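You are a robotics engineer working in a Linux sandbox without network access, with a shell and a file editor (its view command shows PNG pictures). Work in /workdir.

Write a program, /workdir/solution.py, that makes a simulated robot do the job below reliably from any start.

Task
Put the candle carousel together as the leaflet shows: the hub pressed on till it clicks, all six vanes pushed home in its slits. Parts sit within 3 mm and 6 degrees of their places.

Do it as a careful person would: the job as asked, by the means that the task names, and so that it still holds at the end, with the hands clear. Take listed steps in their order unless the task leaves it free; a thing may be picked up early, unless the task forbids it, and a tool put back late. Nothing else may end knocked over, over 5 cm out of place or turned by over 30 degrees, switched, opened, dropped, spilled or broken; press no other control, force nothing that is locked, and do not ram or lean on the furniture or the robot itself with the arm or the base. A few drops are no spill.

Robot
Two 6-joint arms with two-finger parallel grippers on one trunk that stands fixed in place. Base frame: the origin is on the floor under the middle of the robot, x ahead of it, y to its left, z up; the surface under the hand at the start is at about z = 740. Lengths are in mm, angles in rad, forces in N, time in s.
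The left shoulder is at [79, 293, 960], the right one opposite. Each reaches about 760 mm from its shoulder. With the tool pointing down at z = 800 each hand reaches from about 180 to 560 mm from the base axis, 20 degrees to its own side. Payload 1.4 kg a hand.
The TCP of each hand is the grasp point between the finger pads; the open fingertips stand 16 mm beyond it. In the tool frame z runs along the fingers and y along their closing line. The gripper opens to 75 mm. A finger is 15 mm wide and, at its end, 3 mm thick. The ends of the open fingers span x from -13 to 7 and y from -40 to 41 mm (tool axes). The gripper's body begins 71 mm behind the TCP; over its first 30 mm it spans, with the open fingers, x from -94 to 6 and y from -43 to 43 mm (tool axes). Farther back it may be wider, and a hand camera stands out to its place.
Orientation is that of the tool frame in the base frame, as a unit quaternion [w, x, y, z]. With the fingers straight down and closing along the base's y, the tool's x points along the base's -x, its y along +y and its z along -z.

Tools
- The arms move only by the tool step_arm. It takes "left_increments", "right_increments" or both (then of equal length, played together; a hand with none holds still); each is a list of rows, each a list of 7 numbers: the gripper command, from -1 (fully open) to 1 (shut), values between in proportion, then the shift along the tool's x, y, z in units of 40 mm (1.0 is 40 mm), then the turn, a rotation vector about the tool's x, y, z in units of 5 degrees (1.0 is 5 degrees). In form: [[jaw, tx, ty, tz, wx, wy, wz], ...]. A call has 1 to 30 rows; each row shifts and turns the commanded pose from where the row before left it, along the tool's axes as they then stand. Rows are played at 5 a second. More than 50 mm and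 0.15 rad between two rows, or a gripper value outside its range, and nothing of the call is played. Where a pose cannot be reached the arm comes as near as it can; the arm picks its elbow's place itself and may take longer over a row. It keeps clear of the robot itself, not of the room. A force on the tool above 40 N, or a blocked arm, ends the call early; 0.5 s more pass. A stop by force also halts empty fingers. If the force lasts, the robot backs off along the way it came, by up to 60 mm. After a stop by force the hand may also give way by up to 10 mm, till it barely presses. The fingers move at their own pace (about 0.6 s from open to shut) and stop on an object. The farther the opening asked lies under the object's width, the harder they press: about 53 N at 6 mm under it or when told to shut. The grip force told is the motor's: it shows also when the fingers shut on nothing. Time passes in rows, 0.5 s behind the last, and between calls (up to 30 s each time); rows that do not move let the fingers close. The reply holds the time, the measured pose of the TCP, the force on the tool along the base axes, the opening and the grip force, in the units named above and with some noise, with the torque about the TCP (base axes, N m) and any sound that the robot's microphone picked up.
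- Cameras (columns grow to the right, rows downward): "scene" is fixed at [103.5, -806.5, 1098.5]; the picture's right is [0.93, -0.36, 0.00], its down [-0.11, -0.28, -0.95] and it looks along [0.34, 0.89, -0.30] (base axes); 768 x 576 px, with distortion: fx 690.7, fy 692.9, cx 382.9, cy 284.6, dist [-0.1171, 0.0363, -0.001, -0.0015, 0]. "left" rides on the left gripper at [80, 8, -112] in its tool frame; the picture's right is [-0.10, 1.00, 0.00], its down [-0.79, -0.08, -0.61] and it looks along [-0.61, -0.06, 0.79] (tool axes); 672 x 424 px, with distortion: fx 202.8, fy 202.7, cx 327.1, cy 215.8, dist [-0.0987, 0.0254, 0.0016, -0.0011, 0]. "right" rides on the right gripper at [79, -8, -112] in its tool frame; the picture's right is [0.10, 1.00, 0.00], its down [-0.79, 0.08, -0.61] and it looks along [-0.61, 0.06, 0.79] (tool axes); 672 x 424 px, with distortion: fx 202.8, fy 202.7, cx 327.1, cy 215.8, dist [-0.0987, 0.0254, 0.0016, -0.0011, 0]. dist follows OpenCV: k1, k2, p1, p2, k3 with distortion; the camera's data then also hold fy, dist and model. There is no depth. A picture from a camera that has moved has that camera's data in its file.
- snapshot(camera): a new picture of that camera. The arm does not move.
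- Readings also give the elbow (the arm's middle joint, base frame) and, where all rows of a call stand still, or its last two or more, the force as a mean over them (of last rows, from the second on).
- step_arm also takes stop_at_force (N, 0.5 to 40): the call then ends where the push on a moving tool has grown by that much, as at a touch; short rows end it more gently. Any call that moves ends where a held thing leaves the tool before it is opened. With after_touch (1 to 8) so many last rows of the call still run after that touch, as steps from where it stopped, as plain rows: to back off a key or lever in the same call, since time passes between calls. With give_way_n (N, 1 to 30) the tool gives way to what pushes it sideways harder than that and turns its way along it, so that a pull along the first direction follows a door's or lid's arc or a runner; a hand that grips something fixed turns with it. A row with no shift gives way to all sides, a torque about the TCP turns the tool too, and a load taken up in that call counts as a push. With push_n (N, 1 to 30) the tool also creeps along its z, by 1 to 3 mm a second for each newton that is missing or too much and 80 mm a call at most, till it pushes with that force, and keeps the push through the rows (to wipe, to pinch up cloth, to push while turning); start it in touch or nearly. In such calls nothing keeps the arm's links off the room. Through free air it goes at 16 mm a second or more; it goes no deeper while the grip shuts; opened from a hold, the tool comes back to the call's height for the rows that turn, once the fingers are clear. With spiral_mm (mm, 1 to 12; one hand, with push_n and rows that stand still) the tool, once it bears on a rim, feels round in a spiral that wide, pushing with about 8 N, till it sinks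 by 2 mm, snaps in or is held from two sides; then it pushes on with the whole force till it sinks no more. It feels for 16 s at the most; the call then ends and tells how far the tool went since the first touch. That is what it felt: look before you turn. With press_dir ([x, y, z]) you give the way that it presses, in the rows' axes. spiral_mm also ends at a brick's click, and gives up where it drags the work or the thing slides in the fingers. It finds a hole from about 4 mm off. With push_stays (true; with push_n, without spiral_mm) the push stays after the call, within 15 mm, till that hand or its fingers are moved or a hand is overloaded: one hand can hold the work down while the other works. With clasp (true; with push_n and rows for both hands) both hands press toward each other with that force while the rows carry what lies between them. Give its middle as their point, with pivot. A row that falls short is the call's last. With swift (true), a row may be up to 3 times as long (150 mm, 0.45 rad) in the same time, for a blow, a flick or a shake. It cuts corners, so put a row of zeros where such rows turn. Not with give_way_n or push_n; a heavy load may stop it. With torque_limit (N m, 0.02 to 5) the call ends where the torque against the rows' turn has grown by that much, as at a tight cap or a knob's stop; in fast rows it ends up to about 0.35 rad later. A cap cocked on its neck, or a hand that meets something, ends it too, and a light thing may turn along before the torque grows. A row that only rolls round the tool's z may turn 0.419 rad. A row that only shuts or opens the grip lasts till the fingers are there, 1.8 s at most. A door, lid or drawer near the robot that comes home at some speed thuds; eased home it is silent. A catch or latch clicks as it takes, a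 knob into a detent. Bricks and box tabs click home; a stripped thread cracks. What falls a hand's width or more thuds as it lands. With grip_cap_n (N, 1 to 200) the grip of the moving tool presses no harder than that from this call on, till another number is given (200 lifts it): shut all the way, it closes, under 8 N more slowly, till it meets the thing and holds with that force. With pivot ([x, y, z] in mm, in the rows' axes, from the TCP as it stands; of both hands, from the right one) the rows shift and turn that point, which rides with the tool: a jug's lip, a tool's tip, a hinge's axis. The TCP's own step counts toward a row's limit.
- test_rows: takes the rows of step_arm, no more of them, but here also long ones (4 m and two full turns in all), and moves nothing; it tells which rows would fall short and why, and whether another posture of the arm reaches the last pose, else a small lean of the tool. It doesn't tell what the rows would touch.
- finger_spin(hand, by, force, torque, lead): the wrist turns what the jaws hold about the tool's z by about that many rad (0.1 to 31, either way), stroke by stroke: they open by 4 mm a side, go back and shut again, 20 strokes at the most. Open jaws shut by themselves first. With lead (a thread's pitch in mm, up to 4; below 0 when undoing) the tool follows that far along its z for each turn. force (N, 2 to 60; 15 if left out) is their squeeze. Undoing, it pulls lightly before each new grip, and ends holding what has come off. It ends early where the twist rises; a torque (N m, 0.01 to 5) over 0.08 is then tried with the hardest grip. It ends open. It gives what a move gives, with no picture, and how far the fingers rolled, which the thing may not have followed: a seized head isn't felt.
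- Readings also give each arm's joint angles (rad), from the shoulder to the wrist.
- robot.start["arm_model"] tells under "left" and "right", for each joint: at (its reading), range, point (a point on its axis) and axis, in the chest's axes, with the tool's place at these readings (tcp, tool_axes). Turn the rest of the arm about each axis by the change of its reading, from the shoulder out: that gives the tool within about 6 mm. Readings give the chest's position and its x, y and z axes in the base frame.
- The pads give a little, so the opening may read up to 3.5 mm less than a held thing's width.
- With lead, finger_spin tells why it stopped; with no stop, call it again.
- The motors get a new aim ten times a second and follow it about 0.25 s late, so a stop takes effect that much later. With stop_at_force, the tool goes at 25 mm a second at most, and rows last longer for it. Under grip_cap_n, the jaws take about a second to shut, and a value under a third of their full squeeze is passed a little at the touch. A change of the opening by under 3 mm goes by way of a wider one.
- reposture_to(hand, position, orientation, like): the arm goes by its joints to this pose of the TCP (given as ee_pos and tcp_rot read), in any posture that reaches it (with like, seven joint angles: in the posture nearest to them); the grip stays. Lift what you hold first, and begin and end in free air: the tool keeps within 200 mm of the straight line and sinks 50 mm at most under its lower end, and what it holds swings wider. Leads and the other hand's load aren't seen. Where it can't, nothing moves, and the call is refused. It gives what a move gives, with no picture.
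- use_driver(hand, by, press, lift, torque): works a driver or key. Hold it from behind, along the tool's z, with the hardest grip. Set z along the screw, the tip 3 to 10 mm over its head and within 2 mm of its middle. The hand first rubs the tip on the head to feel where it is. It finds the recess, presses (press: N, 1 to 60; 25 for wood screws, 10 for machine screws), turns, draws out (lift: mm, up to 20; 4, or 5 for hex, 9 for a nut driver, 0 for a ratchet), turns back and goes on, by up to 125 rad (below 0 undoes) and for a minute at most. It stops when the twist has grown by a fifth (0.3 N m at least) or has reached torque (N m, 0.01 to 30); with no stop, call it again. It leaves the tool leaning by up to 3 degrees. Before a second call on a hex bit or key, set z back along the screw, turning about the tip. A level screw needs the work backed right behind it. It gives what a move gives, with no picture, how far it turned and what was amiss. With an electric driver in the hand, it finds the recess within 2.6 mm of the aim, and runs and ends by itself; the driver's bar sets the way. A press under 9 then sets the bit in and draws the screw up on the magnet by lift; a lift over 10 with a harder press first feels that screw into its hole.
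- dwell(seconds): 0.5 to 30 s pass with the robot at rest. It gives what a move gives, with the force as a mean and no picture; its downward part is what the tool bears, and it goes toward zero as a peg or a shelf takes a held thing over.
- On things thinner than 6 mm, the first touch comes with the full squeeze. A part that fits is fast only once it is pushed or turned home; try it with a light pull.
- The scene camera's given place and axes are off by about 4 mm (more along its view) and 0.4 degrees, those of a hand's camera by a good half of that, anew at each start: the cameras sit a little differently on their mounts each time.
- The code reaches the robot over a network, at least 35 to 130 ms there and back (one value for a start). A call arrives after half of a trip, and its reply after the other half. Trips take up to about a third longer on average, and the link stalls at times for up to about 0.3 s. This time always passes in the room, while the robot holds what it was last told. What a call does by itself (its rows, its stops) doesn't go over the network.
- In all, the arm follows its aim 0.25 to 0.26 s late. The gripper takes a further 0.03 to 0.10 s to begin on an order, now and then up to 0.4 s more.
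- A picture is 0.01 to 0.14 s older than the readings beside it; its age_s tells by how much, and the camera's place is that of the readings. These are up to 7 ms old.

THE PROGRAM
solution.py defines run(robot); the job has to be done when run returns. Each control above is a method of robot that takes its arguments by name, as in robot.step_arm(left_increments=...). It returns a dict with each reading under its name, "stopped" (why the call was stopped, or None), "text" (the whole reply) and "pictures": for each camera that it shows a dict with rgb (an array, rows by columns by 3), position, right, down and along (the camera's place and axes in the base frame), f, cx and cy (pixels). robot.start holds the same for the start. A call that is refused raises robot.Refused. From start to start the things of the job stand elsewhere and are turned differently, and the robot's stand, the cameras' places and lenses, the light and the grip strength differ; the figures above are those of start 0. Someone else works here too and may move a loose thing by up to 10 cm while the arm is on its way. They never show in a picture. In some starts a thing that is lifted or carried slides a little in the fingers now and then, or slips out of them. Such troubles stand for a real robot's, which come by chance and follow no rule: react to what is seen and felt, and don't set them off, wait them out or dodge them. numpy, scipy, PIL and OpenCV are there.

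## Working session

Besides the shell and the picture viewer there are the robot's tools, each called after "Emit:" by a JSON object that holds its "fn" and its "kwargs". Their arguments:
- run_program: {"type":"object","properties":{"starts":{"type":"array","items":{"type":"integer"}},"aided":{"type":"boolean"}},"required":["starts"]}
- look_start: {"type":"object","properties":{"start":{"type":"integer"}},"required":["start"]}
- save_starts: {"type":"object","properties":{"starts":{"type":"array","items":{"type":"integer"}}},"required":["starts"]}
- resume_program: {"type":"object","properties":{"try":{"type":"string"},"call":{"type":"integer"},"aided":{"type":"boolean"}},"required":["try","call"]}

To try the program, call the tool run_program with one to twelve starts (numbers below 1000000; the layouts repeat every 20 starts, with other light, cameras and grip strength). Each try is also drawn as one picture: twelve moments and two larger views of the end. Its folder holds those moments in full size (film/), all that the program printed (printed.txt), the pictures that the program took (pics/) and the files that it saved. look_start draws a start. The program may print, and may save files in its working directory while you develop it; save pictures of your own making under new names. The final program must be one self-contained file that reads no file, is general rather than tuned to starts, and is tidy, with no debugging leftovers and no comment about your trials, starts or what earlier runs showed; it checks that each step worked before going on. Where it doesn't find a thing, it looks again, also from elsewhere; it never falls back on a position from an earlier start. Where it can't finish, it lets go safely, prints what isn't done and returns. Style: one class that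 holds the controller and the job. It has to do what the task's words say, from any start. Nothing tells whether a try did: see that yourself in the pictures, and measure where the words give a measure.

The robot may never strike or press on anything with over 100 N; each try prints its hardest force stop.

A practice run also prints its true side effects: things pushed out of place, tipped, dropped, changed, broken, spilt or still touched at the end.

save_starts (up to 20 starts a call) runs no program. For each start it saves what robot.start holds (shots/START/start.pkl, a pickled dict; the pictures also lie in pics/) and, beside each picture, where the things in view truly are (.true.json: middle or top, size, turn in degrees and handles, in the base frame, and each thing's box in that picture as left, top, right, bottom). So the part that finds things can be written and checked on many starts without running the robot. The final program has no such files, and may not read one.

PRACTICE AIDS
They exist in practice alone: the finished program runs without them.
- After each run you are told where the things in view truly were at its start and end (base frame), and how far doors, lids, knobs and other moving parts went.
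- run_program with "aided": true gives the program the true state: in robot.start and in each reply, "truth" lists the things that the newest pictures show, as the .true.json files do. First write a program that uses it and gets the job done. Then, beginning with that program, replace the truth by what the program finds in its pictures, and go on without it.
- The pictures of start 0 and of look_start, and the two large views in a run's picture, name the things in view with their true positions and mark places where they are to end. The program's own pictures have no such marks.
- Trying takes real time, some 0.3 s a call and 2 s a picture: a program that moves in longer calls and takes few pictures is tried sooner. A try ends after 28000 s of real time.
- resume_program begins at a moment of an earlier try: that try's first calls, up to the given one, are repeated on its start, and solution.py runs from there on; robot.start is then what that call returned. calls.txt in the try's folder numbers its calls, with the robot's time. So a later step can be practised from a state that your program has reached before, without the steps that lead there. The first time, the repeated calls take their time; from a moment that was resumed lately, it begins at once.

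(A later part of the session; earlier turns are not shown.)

View /workdir/v/leaf.png

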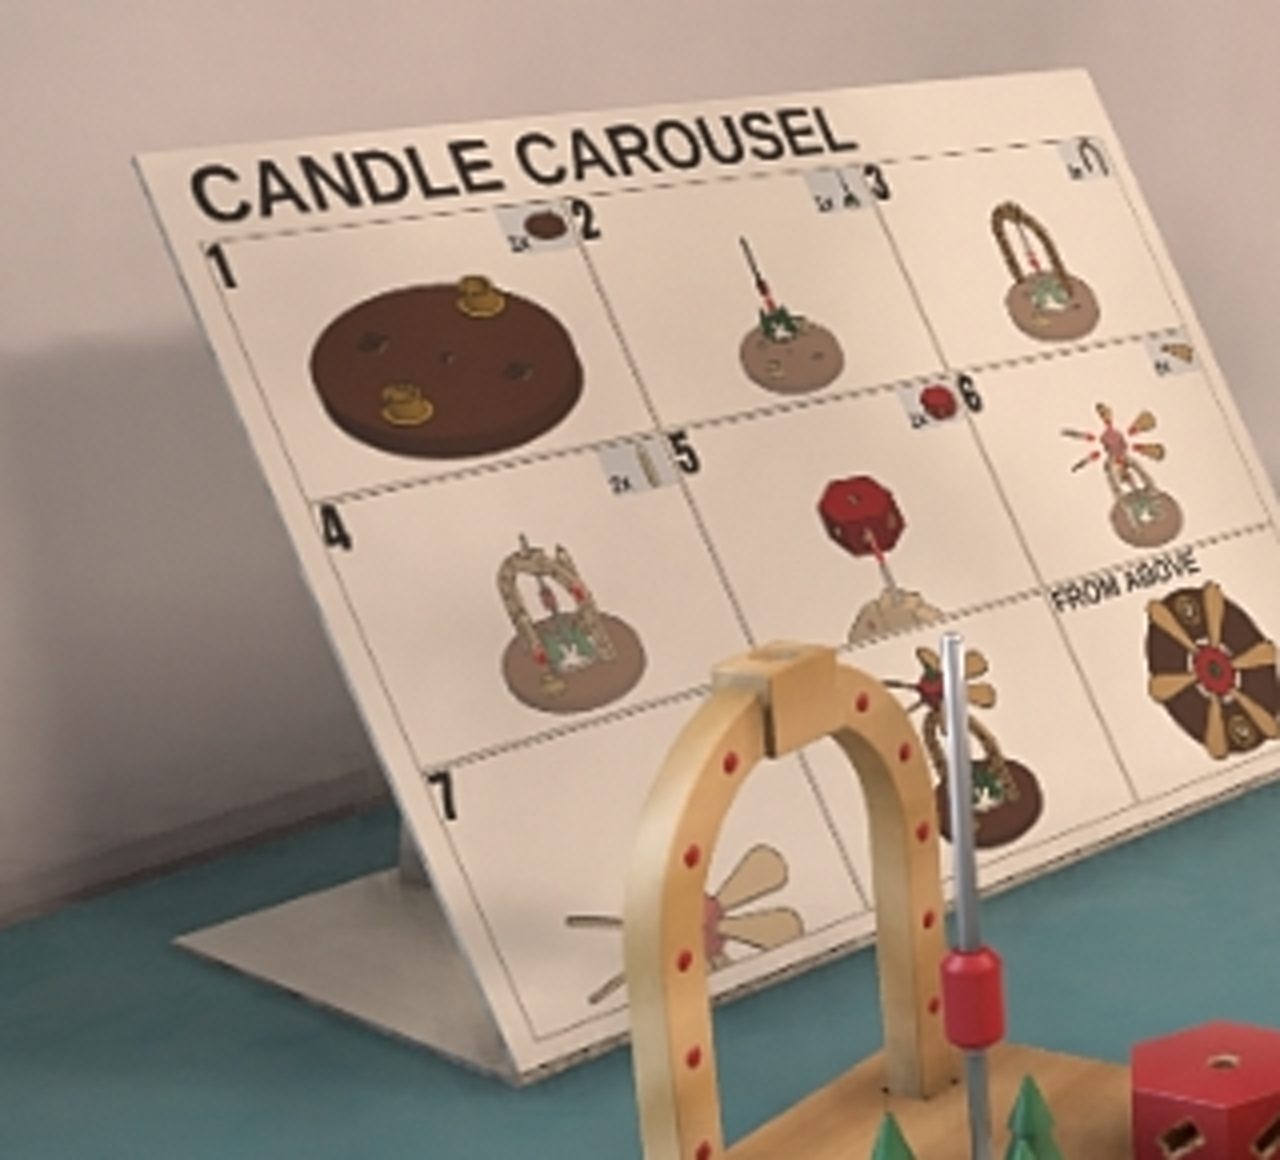

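View /workdir/v/parts.png

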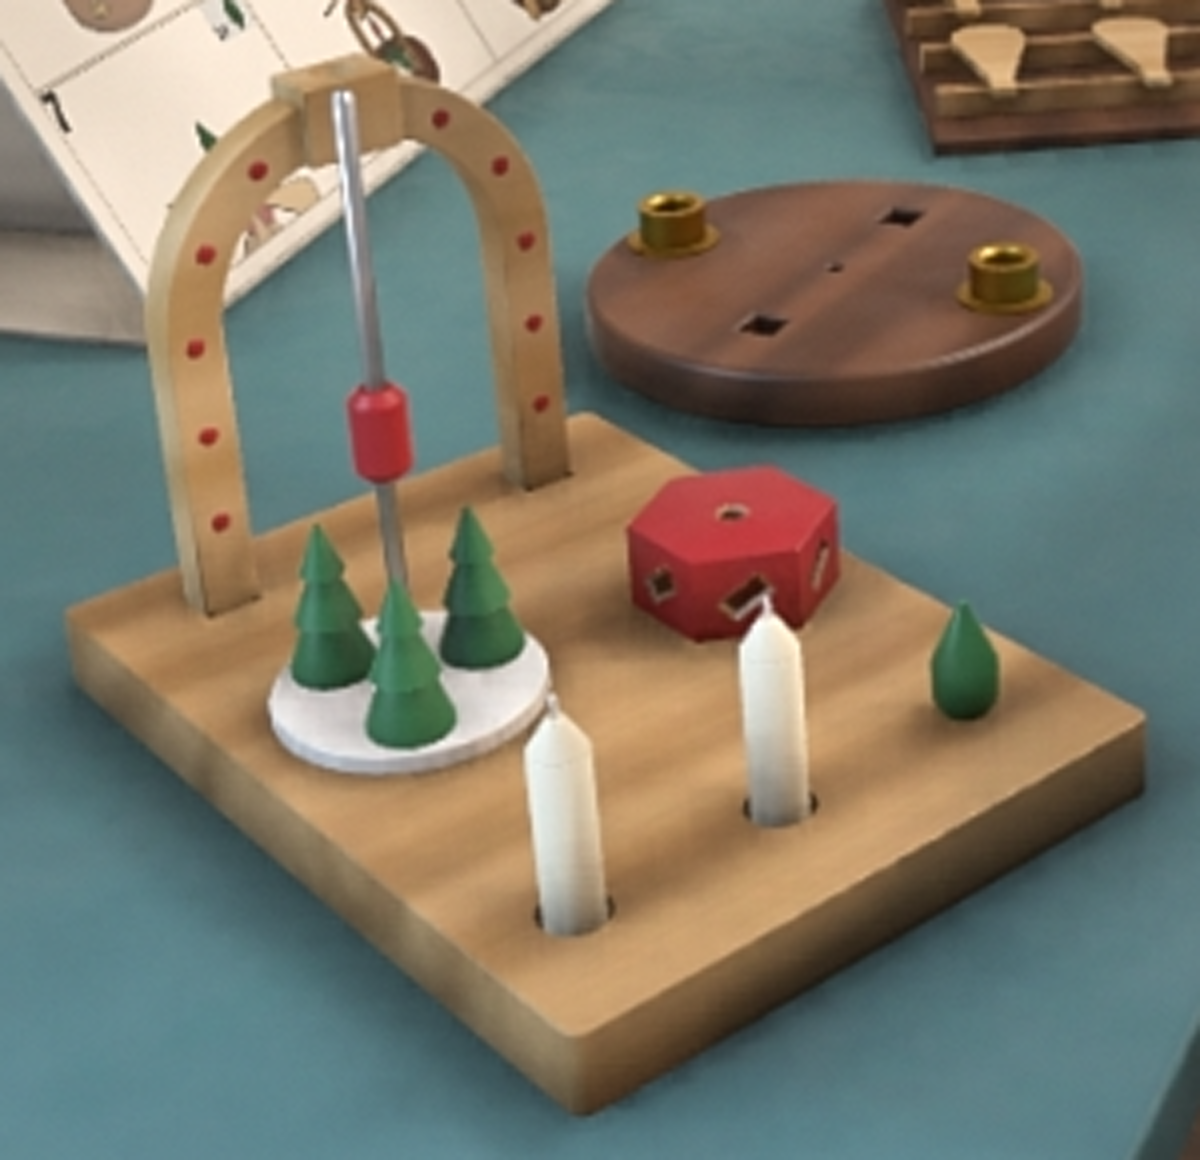

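```bash
cd /workdir; mkdir -p dev; cat > dev/xlib.py <<'EOF'
import numpy as np, pickle, time, cv2
from scipy.spatial.transform import Rotation as Rot
def quat2R(q): return Rot.from_quat([q[1],q[2],q[3],q[0]]).as_matrix()
def rv(v): return Rot.from_rotvec(v).as_matrix()
def logR(R): return Rot.from_matrix(R).as_rotvec()
def Rz(d): return rv([0,0,np.radians(d)])
def Ry(d): return rv([0,np.radians(d),0])
def Rx(d): return rv([np.radians(d),0,0])
DOWN=np.diag([-1.,1,-1])
class X:
    def __init__(s,robot):
        s.r=robot; s.last=robot.start; s.log=[]
        s.cmd={h:s.meas(h) for h in('left','right')}
        s.jaw={h:1-2*s.last[h+'_opening']/75 if s.last[h+'_grip_force']<3 else 1. for h in('left','right')}
        s.jaw={h:float(np.clip(v,-1,1)) for h,v in s.jaw.items()}
        s.keep('start',robot.start)
    def keep(s,tag,r,**k):
        s.last={**s.last,**r}
        d={a:b for a,b in r.items() if a!='pictures'}
        d['pictures']={c:dict(p) for c,p in r.get('pictures',{}).items()} if tag.startswith('pic') or tag=='start' else {}
        d['tag']=tag; d['cmd']={h:(p.copy(),R.copy()) for h,(p,R) in s.cmd.items()}; d.update(k); s.log.append(d)
    def meas(s,h): return np.array(s.last[h+'_ee_pos'],float),quat2R(s.last[h+'_tcp_rot'])
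    def rows(s,h,p,R,v=20,w=.08,n=None):
        p0,R0=s.cmd[h]; d=logR(R0.T@R)
        n=n or max(1,int(np.ceil(max(np.linalg.norm(p-p0)/v,np.linalg.norm(d)/w))))
        out=[];Rc=R0
        for i in range(n):
            out.append([s.jaw[h],*(Rc.T@(p-p0)/n/40),*(d/n/np.radians(5))]); Rc=Rc@rv(d/n)
        return [[float(x) for x in r] for r in out]
    def go(s,h,p=None,R=None,v=20,w=.08,hold=0,jaw=None,say=True,**k):
        if jaw is not None: s.jaw[h]=jaw
        p=s.cmd[h][0] if p is None else np.array(p,float); R=s.cmd[h][1] if R is None else R
        rows=s.rows(h,p,R,v,w)+[[s.jaw[h],0,0,0,0,0,0]]*hold
        s.cmd[h]=(p,R)
        for i in range(0,len(rows),30):
            t=time.time(); r=s.r.step_arm(**{h+'_increments':rows[i:i+30]},**k); s.keep('move',r,hand=h)
            if r['stopped']: break
        if say: s.say(h,r)
        return r
    def say(s,h,r):
        m=s.meas(h);c=s.cmd[h]
        print(h,'t',r['time_s'],'cmd',c[0].round(1),'err',(m[0]-c[0]).round(1),np.degrees(logR(m[1]@c[1].T)).round(1),'F',r[h+'_contact_force'],'T',r[h+'_wrist_torque'],'op',r[h+'_opening'],r[h+'_grip_force'],r['stopped'] or '',flush=True)
    def pic(s,c,tag=''):
        r=s.r.snapshot(camera=c); s.keep('pic'+tag,r); return r['pictures'][c]
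    def save(s,n='log.pkl'): pickle.dump(s.log,open(n,'wb'))
    def truth(s,name): return [t for t in s.last['truth'] if name in t['name']]
EOF
cat > dev/e1.py <<'EOF'
def run(robot):
    x=X(robot)
    print(type(robot.start['truth']),[k for k in robot.start])
    try:
        t=time.time()
        r=x.go('left',[348.8,183.9,1000],DOWN); print('real',time.time()-t); print(r['text']); print([k for k in r], list(r.get('pictures',{})))
        for i in range(3):
            r=x.go('left',hold=2)
        t=time.time(); r=robot.snapshot(camera='left'); print('real',time.time()-t); print(r['text']); print([k for k in r], list(r.get('pictures',{})))
        x.go('right',[330,-250,960],DOWN)
        x.pic('right')
        for p,R in [([420,30,960],DOWN),([420,30,880],DOWN),([420,30,820],DOWN),([460,30,830],Ry(25)@DOWN),([420,30,830],Rz(-45)@DOWN),([420,30,830],Rz(-90)@DOWN),([420,30,900],Rz(-45)@DOWN)]:
            x.go('left',p,R,hold=2); x.pic('left')
        x.go('left',[400,100,1000],DOWN)
        for p,R in [([400,270,1000],DOWN),([400,270,970],Ry(20)@DOWN),([400,270,970],Rz(-60)@DOWN),([400,270,970],Rz(40)@DOWN)]:
            x.go('left',p,R,hold=2); x.pic('left')
        for p,R in [([400,-250,880],DOWN),([400,-250,810],DOWN),([400,-200,810],Rz(60)@DOWN),([440,-200,810],Ry(25)@DOWN),([400,-100,900],Rz(60)@DOWN),([420,30,860],Rz(60)@DOWN)]:
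            x.go('right',p,R,hold=2); x.pic('right')
        x.pic('scene')
    finally: x.save()
EOF
cat dev/xlib.py dev/e1.py > solution.py
```

```text
(no output)
```

Emit:
{"fn": "run_program", "kwargs": {"starts": [0], "aided": true}}

```text
start 0: the program ran to its end; ended at 60 s after 43 calls; force stops 0; side effects: none; picture: runs/002_start0/film.png
truly, at the start (base frame, mm): carousel base middle [414.0, 26.0, 758.0], turned -96.0 degrees; tree spindle middle [408.0, 312.0, 834.0], turned -98.0 degrees; carousel arch middle [482.0, 261.0, 824.0], turned -98.0 degrees; finial middle [296.0, 232.0, 773.0], turned -98.0 degrees; small candle middle [312.0, 346.0, 780.0], turned -98.0 degrees; small candle middle [304.0, 289.0, 780.0], turned -98.0 degrees; carousel vane middle [355.0, -182.0, 762.0], turned -99.0 degrees; carousel vane middle [332.0, -288.0, 762.0], turned -102.0 degrees; carousel vane middle [417.0, -194.0, 762.0], turned -101.0 degrees; carousel vane middle [398.0, -301.0, 762.0], turned -98.0 degrees; carousel vane middle [478.0, -206.0, 762.0], turned -103.0 degrees; carousel vane middle [460.0, -313.0, 762.0], turned -100.0 degrees; slotted hub middle [381.0, 225.0, 774.0], turned -98.0 degrees; carousel parts block middle [388.0, 274.0, 751.0], turned -98.0 degrees; vane rest middle [406.0, -250.0, 750.0], turned -101.0 degrees; candle carousel leaflet middle [724.0, -43.0, 873.0], turned -98.0 degrees
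truly, at the end (base frame, mm): carousel base middle [414.0, 26.0, 758.0], turned -96.0 degrees; tree spindle middle [408.0, 312.0, 834.0], turned -98.0 degrees; carousel arch middle [482.0, 261.0, 824.0], turned -98.0 degrees; finial middle [296.0, 232.0, 773.0], turned -98.0 degrees; small candle middle [312.0, 346.0, 780.0], turned -98.0 degrees; small candle middle [304.0, 289.0, 780.0], turned -98.0 degrees; carousel vane middle [355.0, -182.0, 762.0], turned -99.0 degrees; carousel vane middle [332.0, -288.0, 762.0], turned -102.0 degrees; carousel vane middle [417.0, -194.0, 762.0], turned -101.0 degrees; carousel vane middle [398.0, -301.0, 762.0], turned -98.0 degrees; carousel vane middle [478.0, -206.0, 762.0], turned -103.0 degrees; carousel vane middle [460.0, -313.0, 762.0], turned -100.0 degrees; slotted hub middle [381.0, 225.0, 774.0], turned -98.0 degrees; carousel parts block middle [388.0, 274.0, 751.0], turned -98.0 degrees; vane rest middle [406.0, -250.0, 750.0], turned -101.0 degrees; candle carousel leaflet middle [724.0, -43.0, 873.0], turned -98.0 degrees
h', 'pictures'] ['left']
right t 7.1 cmd [ 330. -250.  960.] err [-1.8 -0.6 -0.8] [-0.2  0.3 -0.3] F [2.6, 1.6, 1.3] T [0.0, 0.03, -0.02] op 74.7 0.0 
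left t 9.2 cmd [420.  30. 960.] err [-23.4  49.   12.1] [-0.5 -0.2 -0.2] F [-5.3, 3.4, -2.7] T [-0.03, -0.03, -0.06] op 75.3 0.2 
left t 11.1 cmd [420.  30. 880.] err [-24.   48.7  13.9] [-0.3  0.  -0.1] F [-0.2, -0.4, 1.8] T [0.0, 0.05, 0.01] op 75.3 0.0 
left t 12.8 cmd [420.  30. 820.] err [-24.7  48.9  13.8] [-0.3  0.1  0. ] F [0.0, -0.5, 1.7] T [-0.01, 0.06, 0.0] op 75.3 0.0 
left t 14.3 cmd [460.  30. 830.] err [-38.7  48.3   8.8] [  0.1 -10.7   0.4] F [-7.8, 3.4, 0.1] T [0.01, -0.05, 0.06] op 75.3 0.2 
left t 17.9 cmd [420.  30. 830.] err [-40.5  48.7  -1.3] [-0.2 -9.6  0.4] F [4.5, -2.9, -1.0] T [-0.01, 0.04, 0.03] op 75.3 0.1 
left t 21.0 cmd [420.  30. 830.] err [-40.5  48.7  -0.4] [-0.2 -9.7  0.2] F [2.9, -2.9, -0.9] T [0.0, 0.06, 0.02] op 75.3 0.0 
left t 24.1 cmd [420.  30. 900.] err [-51.5  48.2  -2.5] [ -0.3 -10.4  -0.2] F [-0.1, -1.3, -2.1] T [0.0, -0.04, 0.0] op 75.3 0.1 
left t 27.0 cmd [ 400.  100. 1000.] err [-68.7  49.1  -7.8] [ -0.1 -10.4  -0.1] F [3.5, -2.8, 1.9] T [0.06, 0.0, -0.01] op 75.3 0.0 
left t 29.9 cmd [ 400.  270. 1000.] err [-70.3  50.   -6.5] [  0.  -10.3   0.5] F [-1.1, -0.6, -1.5] T [0.05, -0.03, 0.0] op 75.3 0.0 
left t 32.0 cmd [400. 270. 970.] err [-64.9  48.8  -5.8] [ -0.5 -10.5   0.1] F [-4.4, 0.5, -1.2] T [-0.06, -0.03, -0.04] op 75.3 0.1 
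left t 35.9 cmd [400. 270. 970.] err [-64.9  49.5  -6.9] [  0.1 -10.1   0.5] F [3.2, 0.3, 1.2] T [0.01, 0.04, 0.01] op 75.3 0.1 
left t 41.4 cmd [400. 270. 970.] err [-65.2  49.3  -6.7] [  0.1 -10.    0. ] F [1.1, 0.9, -0.9] T [0.05, -0.03, -0.03] op 75.3 0.1 
right t 43.7 cmd [ 400. -250.  880.] err [-1.5  0.2  0.8] [-0.2  0.2 -0.3] F [-4.6, -0.4, 0.1] T [-0.03, 0.04, -0.02] op 74.7 0.0 
right t 45.6 cmd [ 400. -250.  810.] err [ 0.4 -0.8  1. ] [-0.2  0.  -0.3] F [-0.7, 1.5, 1.6] T [-0.03, 0.0, -0.02] op 74.7 0.0 
right t 49.6 cmd [ 400. -200.  810.] err [-0.9 -0.7 -0.7] [ 0.1  0.5 -0.3] F [2.4, -0.8, -0.9] T [-0.06, -0.01, -0.04] op 74.7 0.0 
right t 53.1 cmd [ 440. -200.  810.] err [-6.7 -1.4 -0.7] [ 1.7 -3.7  7.1] F [0.9, 0.8, -0.5] T [-0.01, -0.01, 0.04] op 74.7 0.1 
right t 57.2 cmd [ 400. -100.  900.] err [-26.5  -9.1  -2.1] [ 1.6 -2.9  6.5] F [-1.4, -1.4, -1.3] T [0.01, 0.01, 0.01] op 74.7 0.0 
right t 59.7 cmd [420.  30. 860.] err [-38.8  -5.2   5.9] [ 2.1 -3.3  7.2] F [-4.2, -5.8, -1.4] T [0.04, 0.0, 0.01] op 74.7 0.1
```

```bash
cd /workdir; ls runs/002_start0 runs/002_start0/pics | head -40; head -c 5000 runs/002_start0/printed.txt; head -20 runs/002_start0/calls.txt | cut -c1-300; python3 -c "
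import pickle
L=pickle.load(open('runs/002_start0/log.pkl','rb'))
for d in L:
    if d['tag']=='move' and 'short' in d['text'] or 'near' in d['text']: print(d['time_s'],d['text'][:400]);print()
" | head -40
```

```text
runs/002_start0:
calls.txt
film
film.png
log.pkl
pics
printed.txt
solution.py

runs/002_start0/pics:
000_left.json
000_left.png
000_right.json
000_right.png
000_scene.json
000_scene.png
005_left.json
005_left.png
008_right.json
008_right.png
010_left.json
010_left.png
012_left.json
012_left.png
015_left.json
015_left.png
017_left.json
017_left.png
019_left.json
019_left.png
022_left.json
022_left.png
025_left.json
025_left.png
029_left.json
029_left.png
031_left.json
031_left.png
034_left.json
034_left.png
<class 'list'> ['stopped', 'text', 'time_s', 'left_ee_pos', 'left_tcp_rot', 'left_contact_force', 'left_wrist_torque', 'left_opening', 'left_grip_force', 'left_joint angles', 'left_elbow', 'right_ee_pos', 'right_tcp_rot', 'right_contact_force', 'right_wrist_torque', 'right_opening', 'right_grip_force', 'right_joint angles', 'right_elbow', 'chest position', 'chest axes', 'truth', 'pictures', 'arm_model']
left t 1.1 cmd [ 348.8  183.9 1000. ] err [ 1.  -0.5 -0.9] [-0.2 -0.1  0. ] F [-3.2, 1.1, -1.7] T [-0.05, 0.02, 0.01] op 75.3 0.1 
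real 1.487091302871704
time_s: 1.1
left_ee_pos: [349.8, 183.4, 999.1]
left_tcp_rot: [0.001, 0.0, 1.0, -0.002]
left_contact_force: [-3.2, 1.1, -1.7]
left_wrist_torque: [-0.05, 0.02, 0.01]
left_opening: 75.3
left_grip_force: 0.1
left_joint angles: [0.335, 0.318, 0.0, 1.379, 1.442, 1.569, 0.335]
left_elbow: [156.4, 267.8, 1210.8]
right_ee_pos: [315.8, -108.8, 962.9]
right_tcp_rot: [0.001, -0.002, 1.0, 0.003]
right_contact_force: [-1.1, 1.0, -0.4]
right_wrist_torque: [0.0, 0.01, 0.01]
right_opening: 74.7
right_grip_force: 0.0
right_joint angles: [0.565, 0.318, 0.0, 1.524, 1.295, 1.566, 0.562]
right_elbow: [146.1, -243.0, 1211.1]
left joints allow a turn about the tool's z of: [2.443, -1.745]
chest position: [0.2, -0.1, 960.1]
chest axes: [[1.0, 0.0, 0.0], [0.0, 1.0, 0.0], [0.0, 0.0, 1.0]]
['stopped', 'text', 'time_s', 'left_ee_pos', 'left_tcp_rot', 'left_contact_force', 'left_wrist_torque', 'left_opening', 'left_grip_force', 'left_joint angles', 'left_elbow', 'right_ee_pos', 'right_tcp_rot', 'right_contact_force', 'right_wrist_torque', 'right_opening', 'right_grip_force', 'right_joint angles', 'right_elbow', "left joints allow a turn about the tool's z of", 'chest position', 'chest axes', 'truth', 'pictures'] []
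left t 2.4 cmd [ 348.8  183.9 1000. ] err [ 1.  -0.6 -1. ] [-0.2 -0.1  0. ] F [1.5, 0.2, 0.8] T [-0.04, 0.0, -0.01] op 75.3 0.1 
left t 3.5 cmd [ 348.8  183.9 1000. ] err [ 1.  -0.6 -1. ] [-0.2 -0.1  0. ] F [1.1, 0.1, 1.0] T [0.02, 0.02, -0.02] op 75.3 0.2 
left t 4.8 cmd [ 348.8  183.9 1000. ] err [ 0.9 -0.6 -1. ] [-0.2 -0.1  0. ] F [0.8, 0.3, 0.7] T [-0.03, -0.01, -0.01] op 75.3 0.1 
real 1.7582132816314697
taken
['stopped', 'text', 'taken', 'truth', 'pictures'] ['left']
right t 7.1 cmd [ 330. -250.  960.] err [-1.8 -0.6 -0.8] [-0.2  0.3 -0.3] F [2.6, 1.6, 1.3] T [0.0, 0.03, -0.02] op 74.7 0.0 
left t 9.2 cmd [420.  30. 960.] err [-23.4  49.   12.1] [-0.5 -0.2 -0.2] F [-5.3, 3.4, -2.7] T [-0.03, -0.03, -0.06] op 75.3 0.2 
left t 11.1 cmd [420.  30. 880.] err [-24.   48.7  13.9] [-0.3  0.  -0.1] F [-0.2, -0.4, 1.8] T [0.0, 0.05, 0.01] op 75.3 0.0 
left t 12.8 cmd [420.  30. 820.] err [-24.7  48.9  13.8] [-0.3  0.1  0. ] F [0.0, -0.5, 1.7] T [-0.01, 0.06, 0.0] op 75.3 0.0 
left t 14.3 cmd [460.  30. 830.] err [-38.7  48.3   8.8] [  0.1 -10.7   0.4] F [-7.8, 3.4, 0.1] T [0.01, -0.05, 0.06] op 75.3 0.2 
left t 17.9 cmd [420.  30. 830.] err [-40.5  48.7  -1.3] [-0.2 -9.6  0.4] F [4.5, -2.9, -1.0] T [-0.01, 0.04, 0.03] op 75.3 0.1 
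left t 21.0 cmd [420.  30. 830.] err [-40.5  48.7  -0.4] [-0.2 -9.7  0.2] F [2.9, -2.9, -0.9] T [0.0, 0.06, 0.02] op 75.3 0.0 
left t 24.1 cmd [420.  30. 900.] err [-51.5  48.2  -2.5] [ -0.3 -10.4  -0.2] F [-0.1, -1.3, -2.1] T [0.0, -0.04, 0.0] op 75.3 0.1 
left t 27.0 cmd [ 400.  100. 1000.] err [-68.7  49.1  -7.8] [ -0.1 -10.4  -0.1] F [3.5, -2.8, 1.9] T [0.06, 0.0, -0.01] op 75.3 0.0 
left t 29.9 cmd [ 400.  270. 1000.] err [-70.3  50.   -6.5] [  0.  -10.3   0.5] F [-1.1, -0.6, -1.5] T [0.05, -0.03, 0.0] op 75.3 0.0 
left t 32.0 cmd [400. 270. 970.] err [-64.9  48.8  -5.8] [ -0.5 -10.5   0.1] F [-4.4, 0.5, -1.2] T [-0.06, -0.03, -0.04] op 75.3 0.1 
left t 35.9 cmd [400. 270. 970.] err [-64.9  49.5  -6.9] [  0.1 -10.1   0.5] F [3.2, 0.3, 1.2] T [0.01, 0.04, 0.01] op 75.3 0.1 
left t 41.4 cmd [400. 270. 970.] err [-65.2  49.3  -6.7] [  0.1 -10.    0. ] F [1.1, 0.9, -0.9] T [0.05, -0.03, -0.03] op 75.3 0.1 
right t 43.7 cmd [ 400. -250.  880.] err [-1.5  0.2  0.8] [-0.2  0.2 -0.3] F [-4.6, -0.4, 0.1] T [-0.03, 0.04, -0.02] op 74.7 0.0 
right t 45.6 cmd [ 400. -250.  810.] err [ 0.4 -0.8  1. ] [-0.2  0.  -0.3] F [-0.7, 1.5, 1.6] T [-0.03, 0.0, -0.02] op 74.7 0.0 
right t 49.6 cmd [ 400. -200.  810.] err [-0.9 -0.7 -0.7] [ 0.1  0.5 -0.3] F [2.4, -0.8, -0.9] T [-0.06, -0.01, -0.04] op 74.7 0.0 
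right t 53.1 cmd [ 440. -200.  810.] err [-6.7 -1.4 -0.7] [ 1.7 -3.7  7.1] F [0.9, 0.8, -0.5] T [-0.01, -0.01, 0.04] op 74.7 0.1 
right t 57.2 cmd [ 400. -100.  900.] err [-26.5  -9.1  -2.1] [ 1.6 -2.9  6.5] F [-1.4, -1.4, -1.3] T [0.01, 0.01, 0.01] op 74.7 0.0 
right t 59.7 cmd [420.  30. 860.] err [-38.8  -5.2   5.9] [ 2.1 -3.3  7.2] F [-4.2, -5.8, -1.4] T [0.04, 0.0, 0.01] op 74.7 0.1 
1 1.1 s step_arm
2 2.4 s step_arm
3 3.5 s step_arm
4 4.8 s step_arm
5 4.9 s snapshot
6 7.1 s step_arm
7 7.2 s snapshot
8 9.2 s step_arm
9 9.3 s snapshot
10 11.1 s step_arm
11 11.2 s snapshot
12 12.8 s step_arm
13 12.9 s snapshot
14 14.3 s step_arm
15 14.4 s snapshot
16 17.9 s step_arm
17 18.0 s snapshot
18 21.0 s step_arm
19 21.1 s snapshot
20 24.1 s step_arm
9.2 time_s: 9.2
left_ee_pos: [396.6, 79.0, 972.1]
left_tcp_rot: [0.002, 0.002, 1.0, -0.004]
left_contact_force: [-5.3, 3.4, -2.7]
left_wrist_torque: [-0.03, -0.03, -0.06]
left_opening: 75.3
left_grip_force: 0.2
left_joint angles: [0.524, 0.709, 0.0, 0.894, 1.532, 1.566, 0.52]
left_elbow: [225.5, 201.7, 1161.4]
left hand out of reach, approached as far as the arm can: row 7 (row 7: joint 4 at its end (

14.3 time_s: 14.3
left_ee_pos: [421.3, 78.3, 838.8]
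left_tcp_rot: [-0.124, -0.004, 0.992, 0.0]
left_contact_force: [-7.8, 3.4, 0.1]
left_wrist_torque: [0.01, -0.05, 0.06]
left_opening: 75.3
left_grip_force: 0.2
left_joint angles: [0.461, 1.154, 0.0, 0.682, 1.531, 1.461, 0.457]
left_elbow: [294.2, 182.4, 1068.0]
left hand out of reach, approached as far as the arm can: row 4 (row 4: joint 4 at its end (

53.1 time_s: 53.1
left_ee_pos: [334.8, 319.2, 963.5]
left_tcp_rot: [0.083, -0.341, 0.936, -0.03]
left_contact_force: [1.5, 0.6, -1.1]
left_wrist_torque: [0.05, 0.07, 0.0]
left_opening: 75.3
left_grip_force: 0.0
left_joint angles: [-0.168, -0.005, 0.0, 1.887, 1.086, 1.543, 0.534]
left_elbow: [76.8, 302.8, 1223.5]
right_ee_pos: [433.3, -201.4, 809.3]
right_tcp_rot: [-0.184, -0.064, 0.981, 0.001]
right_co
```

```bash
cd /workdir; ls runs/002_start0/pics/*.png | xargs -n1 basename | tr '\n' ' '; cat > dev/mont.py <<'EOF'
import sys,cv2,numpy as np
# usage: mont.py out cols scale files...
out,cols,sc=sys.argv[1],int(sys.argv[2]),float(sys.argv[3]); fs=sys.argv[4:]
ims=[]
for f in fs:
    crop=None
    if ':' in f: f,c=f.split(':'); crop=[int(v) for v in c.split(',')]
    im=cv2.imread(f)
    if crop: im=im[crop[1]:crop[3],crop[0]:crop[2]]
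    im=cv2.resize(im,None,fx=sc,fy=sc,interpolation=cv2.INTER_CUBIC if sc>1 else cv2.INTER_AREA)
    cv2.putText(im,f.split('/')[-1][:-4],(4,14),0,.45,(0,255,255),1); ims.append(im)
H=max(i.shape[0] for i in ims);W=max(i.shape[1] for i in ims)
ims=[np.pad(i,((0,H-i.shape[0]),(0,W-i.shape[1]),(0,0))) for i in ims]
while len(ims)%cols: ims.append(np.zeros_like(ims[0]))
cv2.imwrite(out,np.vstack([np.hstack(ims[i:i+cols]) for i in range(0,len(ims),cols)]))
EOF
cd runs/002_start0/pics; python3 ../../../dev/mont.py /workdir/v/m.png 2 1 012_left.png 015_left.png 029_left.png 034_left.png $(ls *right.png | tail -6 | sed -n '2p;6p')
```

```text
000_left.png 000_right.png 000_scene.png 005_left.png 008_right.png 010_left.png 012_left.png 015_left.png 017_left.png 019_left.png 022_left.png 025_left.png 029_left.png 031_left.png 034_left.png 037_left.png 039_right.png 041_right.png 044_right.png 046_right.png 049_right.png 051_right.png 052_scene.png 
```

View /workdir/v/m.png

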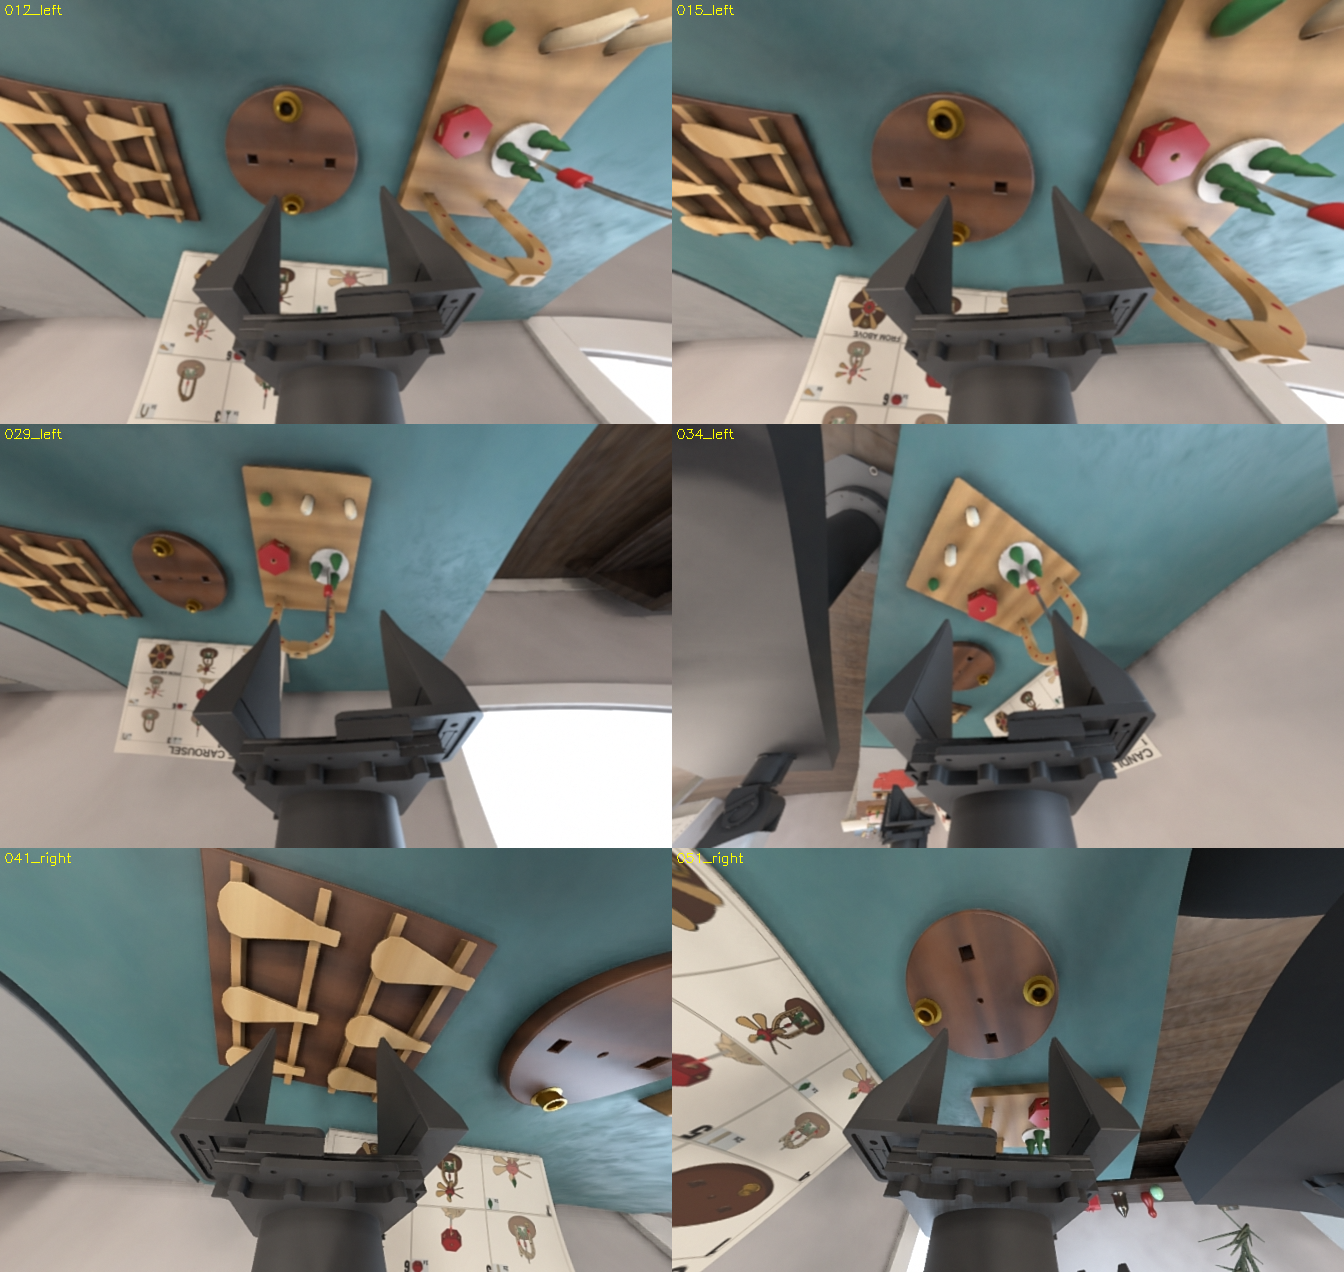

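```bash
cd /workdir; cat > dev/kin0.py <<'EOF'
import numpy as np,pickle
from scipy.spatial.transform import Rotation as Rot
def rv(v): return Rot.from_rotvec(v).as_matrix()
def logR(R): return Rot.from_matrix(R).as_rotvec()
def quat2R(q): return Rot.from_quat([q[1],q[2],q[3],q[0]]).as_matrix()
J=[0,1,3,4,5,6]
class Kin:
    def __init__(s,m,chest):
        s.at=np.array(m['at'])[J]; s.lim=np.array(m['range'])[J]
        s.pt=np.array(m['point'])[J]+chest; a=np.array(m['axis'])[J]; s.ax=a/np.linalg.norm(a,axis=1)[:,None]
        s.p=np.array(m['tcp'])+chest; s.R=Rot.from_matrix(np.array(m['tool_axes']).T).as_matrix()
    def fk(s,q,jac=False):
        R=np.eye(3);t=np.zeros(3);P=[];A=[]
        for i in range(6):
            P.append(R@s.pt[i]+t);A.append(R@s.ax[i])
            Ri=rv(s.ax[i]*(q[i]-s.at[i])); t=t+R@(s.pt[i]-Ri@s.pt[i]); R=R@Ri
        p=R@s.p+t;R=R@s.R
        if jac:
            P=np.array(P);A=np.array(A); return p,R,np.vstack([np.cross(A,p-P).T,A.T]),P,A
        return p,R
    def ik(s,p,R,q):
        q=np.array(q,float)
        for _ in range(50):
            p0,R0,Jm,_,_=s.fk(q,True); e=np.r_[p-p0,200*logR(R@R0.T)]; Jm=Jm*np.r_[1,1,1,200,200,200][:,None]
            if np.abs(e).max()<1e-3: break
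            d=np.linalg.solve(Jm.T@Jm+10*np.eye(6),Jm.T@e); q+=d*min(1,.3/np.abs(d).max())
        return q,np.abs(e).max()
EOF
python3 -c "
import sys; sys.path.insert(0,'dev')
from kin0 import *
np.set_printoptions(precision=2,suppress=True,linewidth=160)
L=pickle.load(open('runs/002_start0/log.pkl','rb'))
K={h:Kin(L[0]['arm_model'][h],np.array([0,0,960.])) for h in('left','right')}
for h in K:
    k=K[h]; q0=np.array([0,0,np.pi/2,np.pi/2,np.pi/2,0]); p,R,Jm,P,A=k.fk(q0,True); print(h,p,R,P,A,sep='\n')
for d in L:
    if d['tag']!='move': continue
    h=d['hand'];q=np.array(d[h+'_joint angles'])[J];p,R=K[h].fk(q)
    qc,e=K[h].ik(*d['cmd'][h],q)
    print(h,p-d[h+'_ee_pos'],np.degrees(logR(R@quat2R(d[h+'_tcp_rot']).T)),(q-qc)*1000 if np.abs(q-qc).max()<.05 else '')
"

```

```text
left
[ 281.    300.02 1043.7 ]
[[-1.  0.  0.]
 [ 0.  1. -0.]
 [-0. -0. -1.]]
[[  60.    300.    919.1 ]
 [  80.02  299.94  960.  ]
 [  79.97  300.01 1223.94]
 [ 325.01  299.99 1284.  ]
 [ 364.51  299.95 1209.99]
 [ 325.01  300.02 1174.7 ]]
[[ 0.  0. -1.]
 [ 0.  1.  0.]
 [ 0.  1.  0.]
 [ 0.  1.  0.]
 [ 1. -0.  0.]
 [-0.  0.  1.]]
right
[ 280.95 -299.96 1043.72]
[[-1.  0.  0.]
 [ 0.  1. -0.]
 [-0. -0. -1.]]
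[[  60.   -300.    919.1 ]
 [  80.   -300.02  960.  ]
 [  80.04 -299.99 1224.  ]
 [ 324.96 -299.95 1284.05]
 [ 364.45 -300.02 1210.05]
 [ 324.96 -300.01 1174.75]]
[[ 0.  0.  1.]
 [ 0.  1.  0.]
 [ 0.  1.  0.]
 [ 0.  1. -0.]
 [-1.  0. -0.]
 [ 0. -0. -1.]]
left [ 0.2   0.02 -0.02] [ 0.08  0.   -0.  ] [-0.66  2.25  0.33 -5.28 -1.79 -0.72]
left [-0.31 -0.06 -0.31] [ 0.01  0.15 -0.  ] [-0.66  2.25  2.33 -5.28 -3.79 -0.72]
left [-0.31 -0.06 -0.31] [ 0.01  0.15 -0.  ] [-0.66  2.25  2.33 -5.28 -3.79 -0.72]
left [-0.21 -0.06 -0.31] [ 0.01  0.15 -0.  ] [-0.66  2.25  2.33 -5.28 -3.79 -0.72]
right [ 0.53 -0.08  0.21] [ 0.02 -0.18 -0.06] [-0.77 -2.08  5.3   0.15  3.21  6.28]
left [ 0.17  0.2  -0.03] [ 0.03  0.03 -0.  ] 
left [0.5  0.02 0.47] [-0.06 -0.14  0.05] 
left [ 0.19  0.36 -0.16] [ 0.06 -0.06 -0.  ] 
left [-0.    0.34 -0.51] [0.1  0.09 0.01] 
left [ 0.02  0.43 -0.14] [-0.07 -0.03  0.1 ] 
left [-0.42  0.4  -0.42] [-0.02  0.09  0.14] 
left [ 0.48 -0.14  0.29] [ 0.01 -0.03  0.04] 
left [-0.02 -0.13  0.11] [-0.04  0.01 -0.02] 
left [-0.19  0.18  0.04] [0.   0.01 0.11] 
left [-0.04  0.11 -0.3 ] [ 0.03  0.06 -0.02] 
left [ 0.23 -0.02 -0.17] [-0.04  0.03 -0.06] 
left [ 0.24 -0.05 -0.29] [-0.04  0.02  0.04] 
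right [-0.24 -0.11  0.14] [ 0.01 -0.01  0.05] [ 1.63 -3.43  2.02  5.78  3.21  6.68]
right [-0.43  0.34 -0.02] [ 0.04 -0.    0.05] [-0.37 -1.97 -1.16  3.51  3.21  4.68]
right [-0.24 -0.27 -0.41] [-0.05 -0.05 -0.05] [-3.39  3.23  0.19  2.96 -3.78  1.86]
right [ 0.34 -0.03  0.2 ] [0.08 0.06 0.08] 
right [0.12 0.07 0.32] [ 0.08 -0.06  0.02] 
right [-0.3  -0.03 -0.2 ] [-0.08 -0.06  0.02] 
```

```bash
cd /workdir; cat > dev/truthlib.py <<'EOF'
import json,pickle,numpy as np
def truth(i):
    T={}
    for c in ['scene','left','right']:
        for t in json.load(open(f'/workdir/shots/{i}/pics/000_{c}.true.json'))['things']:
            T[(t['name'],tuple(t['centre']))]=t
    D={}
    for t in T.values(): D.setdefault(t['name'].split()[-1],[]).append(t)
    return D
def start(i): return pickle.load(open(f'/workdir/shots/{i}/start.pkl','rb'))
EOF
python3 -c "
import sys; sys.path.insert(0,'dev')
from truthlib import *
np.set_printoptions(precision=2,suppress=True,linewidth=160)
acc={}
for i in range(20):
    D=truth(i)
    for par,ks in(('block',['spindle','arch','finial','candle','hub']),('rest',['vane'])):
        b=D[par][0];a=np.radians(b['yaw']);R=np.array([[np.cos(a),np.sin(a)],[-np.sin(a),np.cos(a)]])
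        for k in ks:
            for j,t in enumerate(D[k]): acc.setdefault((k,j),[]).append([*R@(np.array(t['centre'])-b['centre'])[:2],t['yaw']-b['yaw']])
for k,v in acc.items(): print(k,np.mean(v,0),np.std(v,0))
"
cat > dev/ortho.py <<'EOF'
import numpy as np,cv2
def proj(P,c):
    Q=(P-c['position'])@np.array([c['right'],c['down'],c['along']]).T
    x,y=Q[...,0]/Q[...,2],Q[...,1]/Q[...,2];k1,k2,p1,p2,k3=c['dist'];r=x*x+y*y;g=1+k1*r+k2*r*r
    return np.stack([c['f']*(x*g+2*p1*x*y+p2*(r+2*x*x))+c['cx'],c['fy']*(y*g+p1*(r+2*y*y)+2*p2*x*y)+c['cy']],-1)
def ortho(c,o,u,v,ur,vr,s=5,grid=10):
    a=np.arange(ur[0],ur[1],1/s);b=np.arange(vr[1],vr[0],-1/s)
    P=np.array(o)+a[None,:,None]*np.array(u)+b[:,None,None]*np.array(v)
    m=proj(P,c).astype(np.float32); im=cv2.remap(c['rgb'][...,::-1].copy(),m[...,0],m[...,1],cv2.INTER_CUBIC)
    ov=im.copy()
    for g in np.arange(np.ceil(ur[0]/grid)*grid,ur[1],grid):
        X=int((g-ur[0])*s);cv2.line(ov,(X,0),(X,9999),(255,255,255),1);cv2.putText(im,str(int(g)),(X+1,10),0,.35,(0,255,255))
    for g in np.arange(np.ceil(vr[0]/grid)*grid,vr[1],grid):
        Y=int((vr[1]-g)*s);cv2.line(ov,(0,Y),(9999,Y),(255,255,255),1);cv2.putText(im,str(int(g)),(0,Y-1),0,.35,(0,255,255))
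    return cv2.addWeighted(im,.8,ov,.2,0)
EOF
python3 -c "
import sys; sys.path.insert(0,'dev')
from truthlib import *; from ortho import *
ims=[]
for i,k,ur,vr in[(12,'arch',(-65,65),(745,930)),(9,'spindle',(-40,40),(745,930)),(14,'candle',(-15,15),(745,930)),(14,'finial',(-15,15),(745,930))]:
    D=truth(i);c=start(i)['pictures']['scene'];t=D[k][0];a=np.radians(t['yaw'])
    o=np.array([*t['centre'][:2],0]);u=np.array([np.cos(a),np.sin(a),0])
    if k=='arch': o=o-6*np.array([-u[1],u[0],0])
    else:
        d=o-c['position'];u=np.array([d[1],-d[0],0]);u/=np.linalg.norm(u)
    ims.append(ortho(c,o,u,[0,0,1],ur,vr,5))
cv2.imwrite('v/m.png',np.hstack(ims))
"
```

```text
('spindle', 0) [-39.7   15.07   0.  ] [0.39 0.39 0.  ]
('arch', 0) [-0.06 95.07  0.  ] [0.54 0.35 0.  ]
('finial', 0) [ 55.21 -84.91   0.  ] [0.52 0.6  0.  ]
('candle', 0) [-59.8  -84.99   0.  ] [0.67 0.53 0.  ]
('candle', 1) [ -2.8  -85.05   0.  ] [0.52 0.34 0.  ]
('hub', 0) [50.12  0.05  0.  ] [0.33 0.58 0.  ]
('vane', 0) [-56.4  -62.72   2.  ] [0.48 0.58 0.  ]
('vane', 1) [ 51.78 -64.75  -1.  ] [0.58 0.39 0.  ]
('vane', 2) [-56.41  -0.12   0.  ] [0.51 0.42 0.  ]
('vane', 3) [51.56  2.12  3.  ] [0.49 0.48 0.  ]
('vane', 4) [-56.54  62.43  -2.  ] [0.35 0.4  0.  ]
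('vane', 5) [51.45 64.76  1.  ] [0.57 0.49 0.  ]
```

View /workdir/v/m.png

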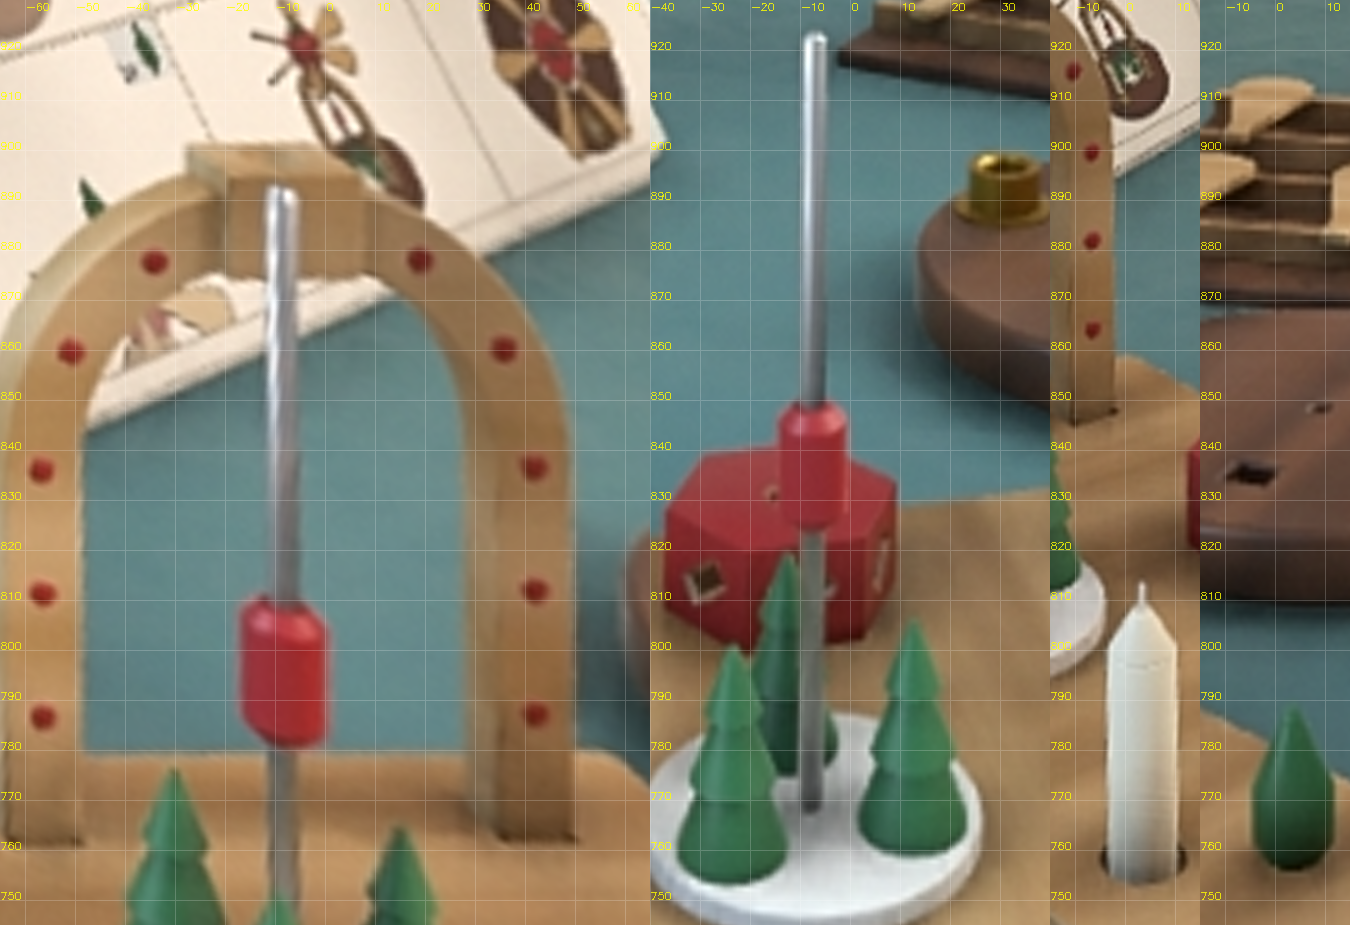

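```bash
cd /workdir; python3 -c "
import sys; sys.path.insert(0,'dev')
from truthlib import *; from ortho import *
def uv(t):
    a=np.radians(t['yaw']);return np.array([np.cos(a),np.sin(a),0]),np.array([-np.sin(a),np.cos(a),0])
D=truth(10);c=start(10)['pictures']['scene'];t=D['rest'][0];u,v=uv(t)
A=ortho(c,[*t['centre'][:2],762],u,v,(-120,120),(-105,105),3.5)
D=truth(2);c=start(2)['pictures']['scene'];t=D['base'][0];u,v=uv(t)
B=ortho(c,[*t['centre'][:2],760],u,v,(-95,95),(-105,105),3.5)
D=truth(0);c=start(0)['pictures']['scene'];t=D['vane'][3];u,v=uv(t)
C=ortho(c,[*t['centre'][:2],764],u,v,(-55,55),(-25,25),8,5)
D=truth(12);c=start(12)['pictures']['scene'];t=D['hub'][0];u,v=uv(t)
a=np.radians(t['yaw']+240);n=np.array([np.cos(a),np.sin(a),0])
E=ortho(c,np.array([*t['centre'][:2],774])+24*n,[-n[1],n[0],0],[0,0,1],(-35,35),(-25,25),8,5)
top=np.hstack([A,B]);bot=np.hstack([C,E]);bot=np.pad(bot,((0,0),(0,top.shape[1]-bot.shape[1]),(0,0)))
cv2.imwrite('v/m.png',np.vstack([top,bot]))
"
```

```text
(no output)
```

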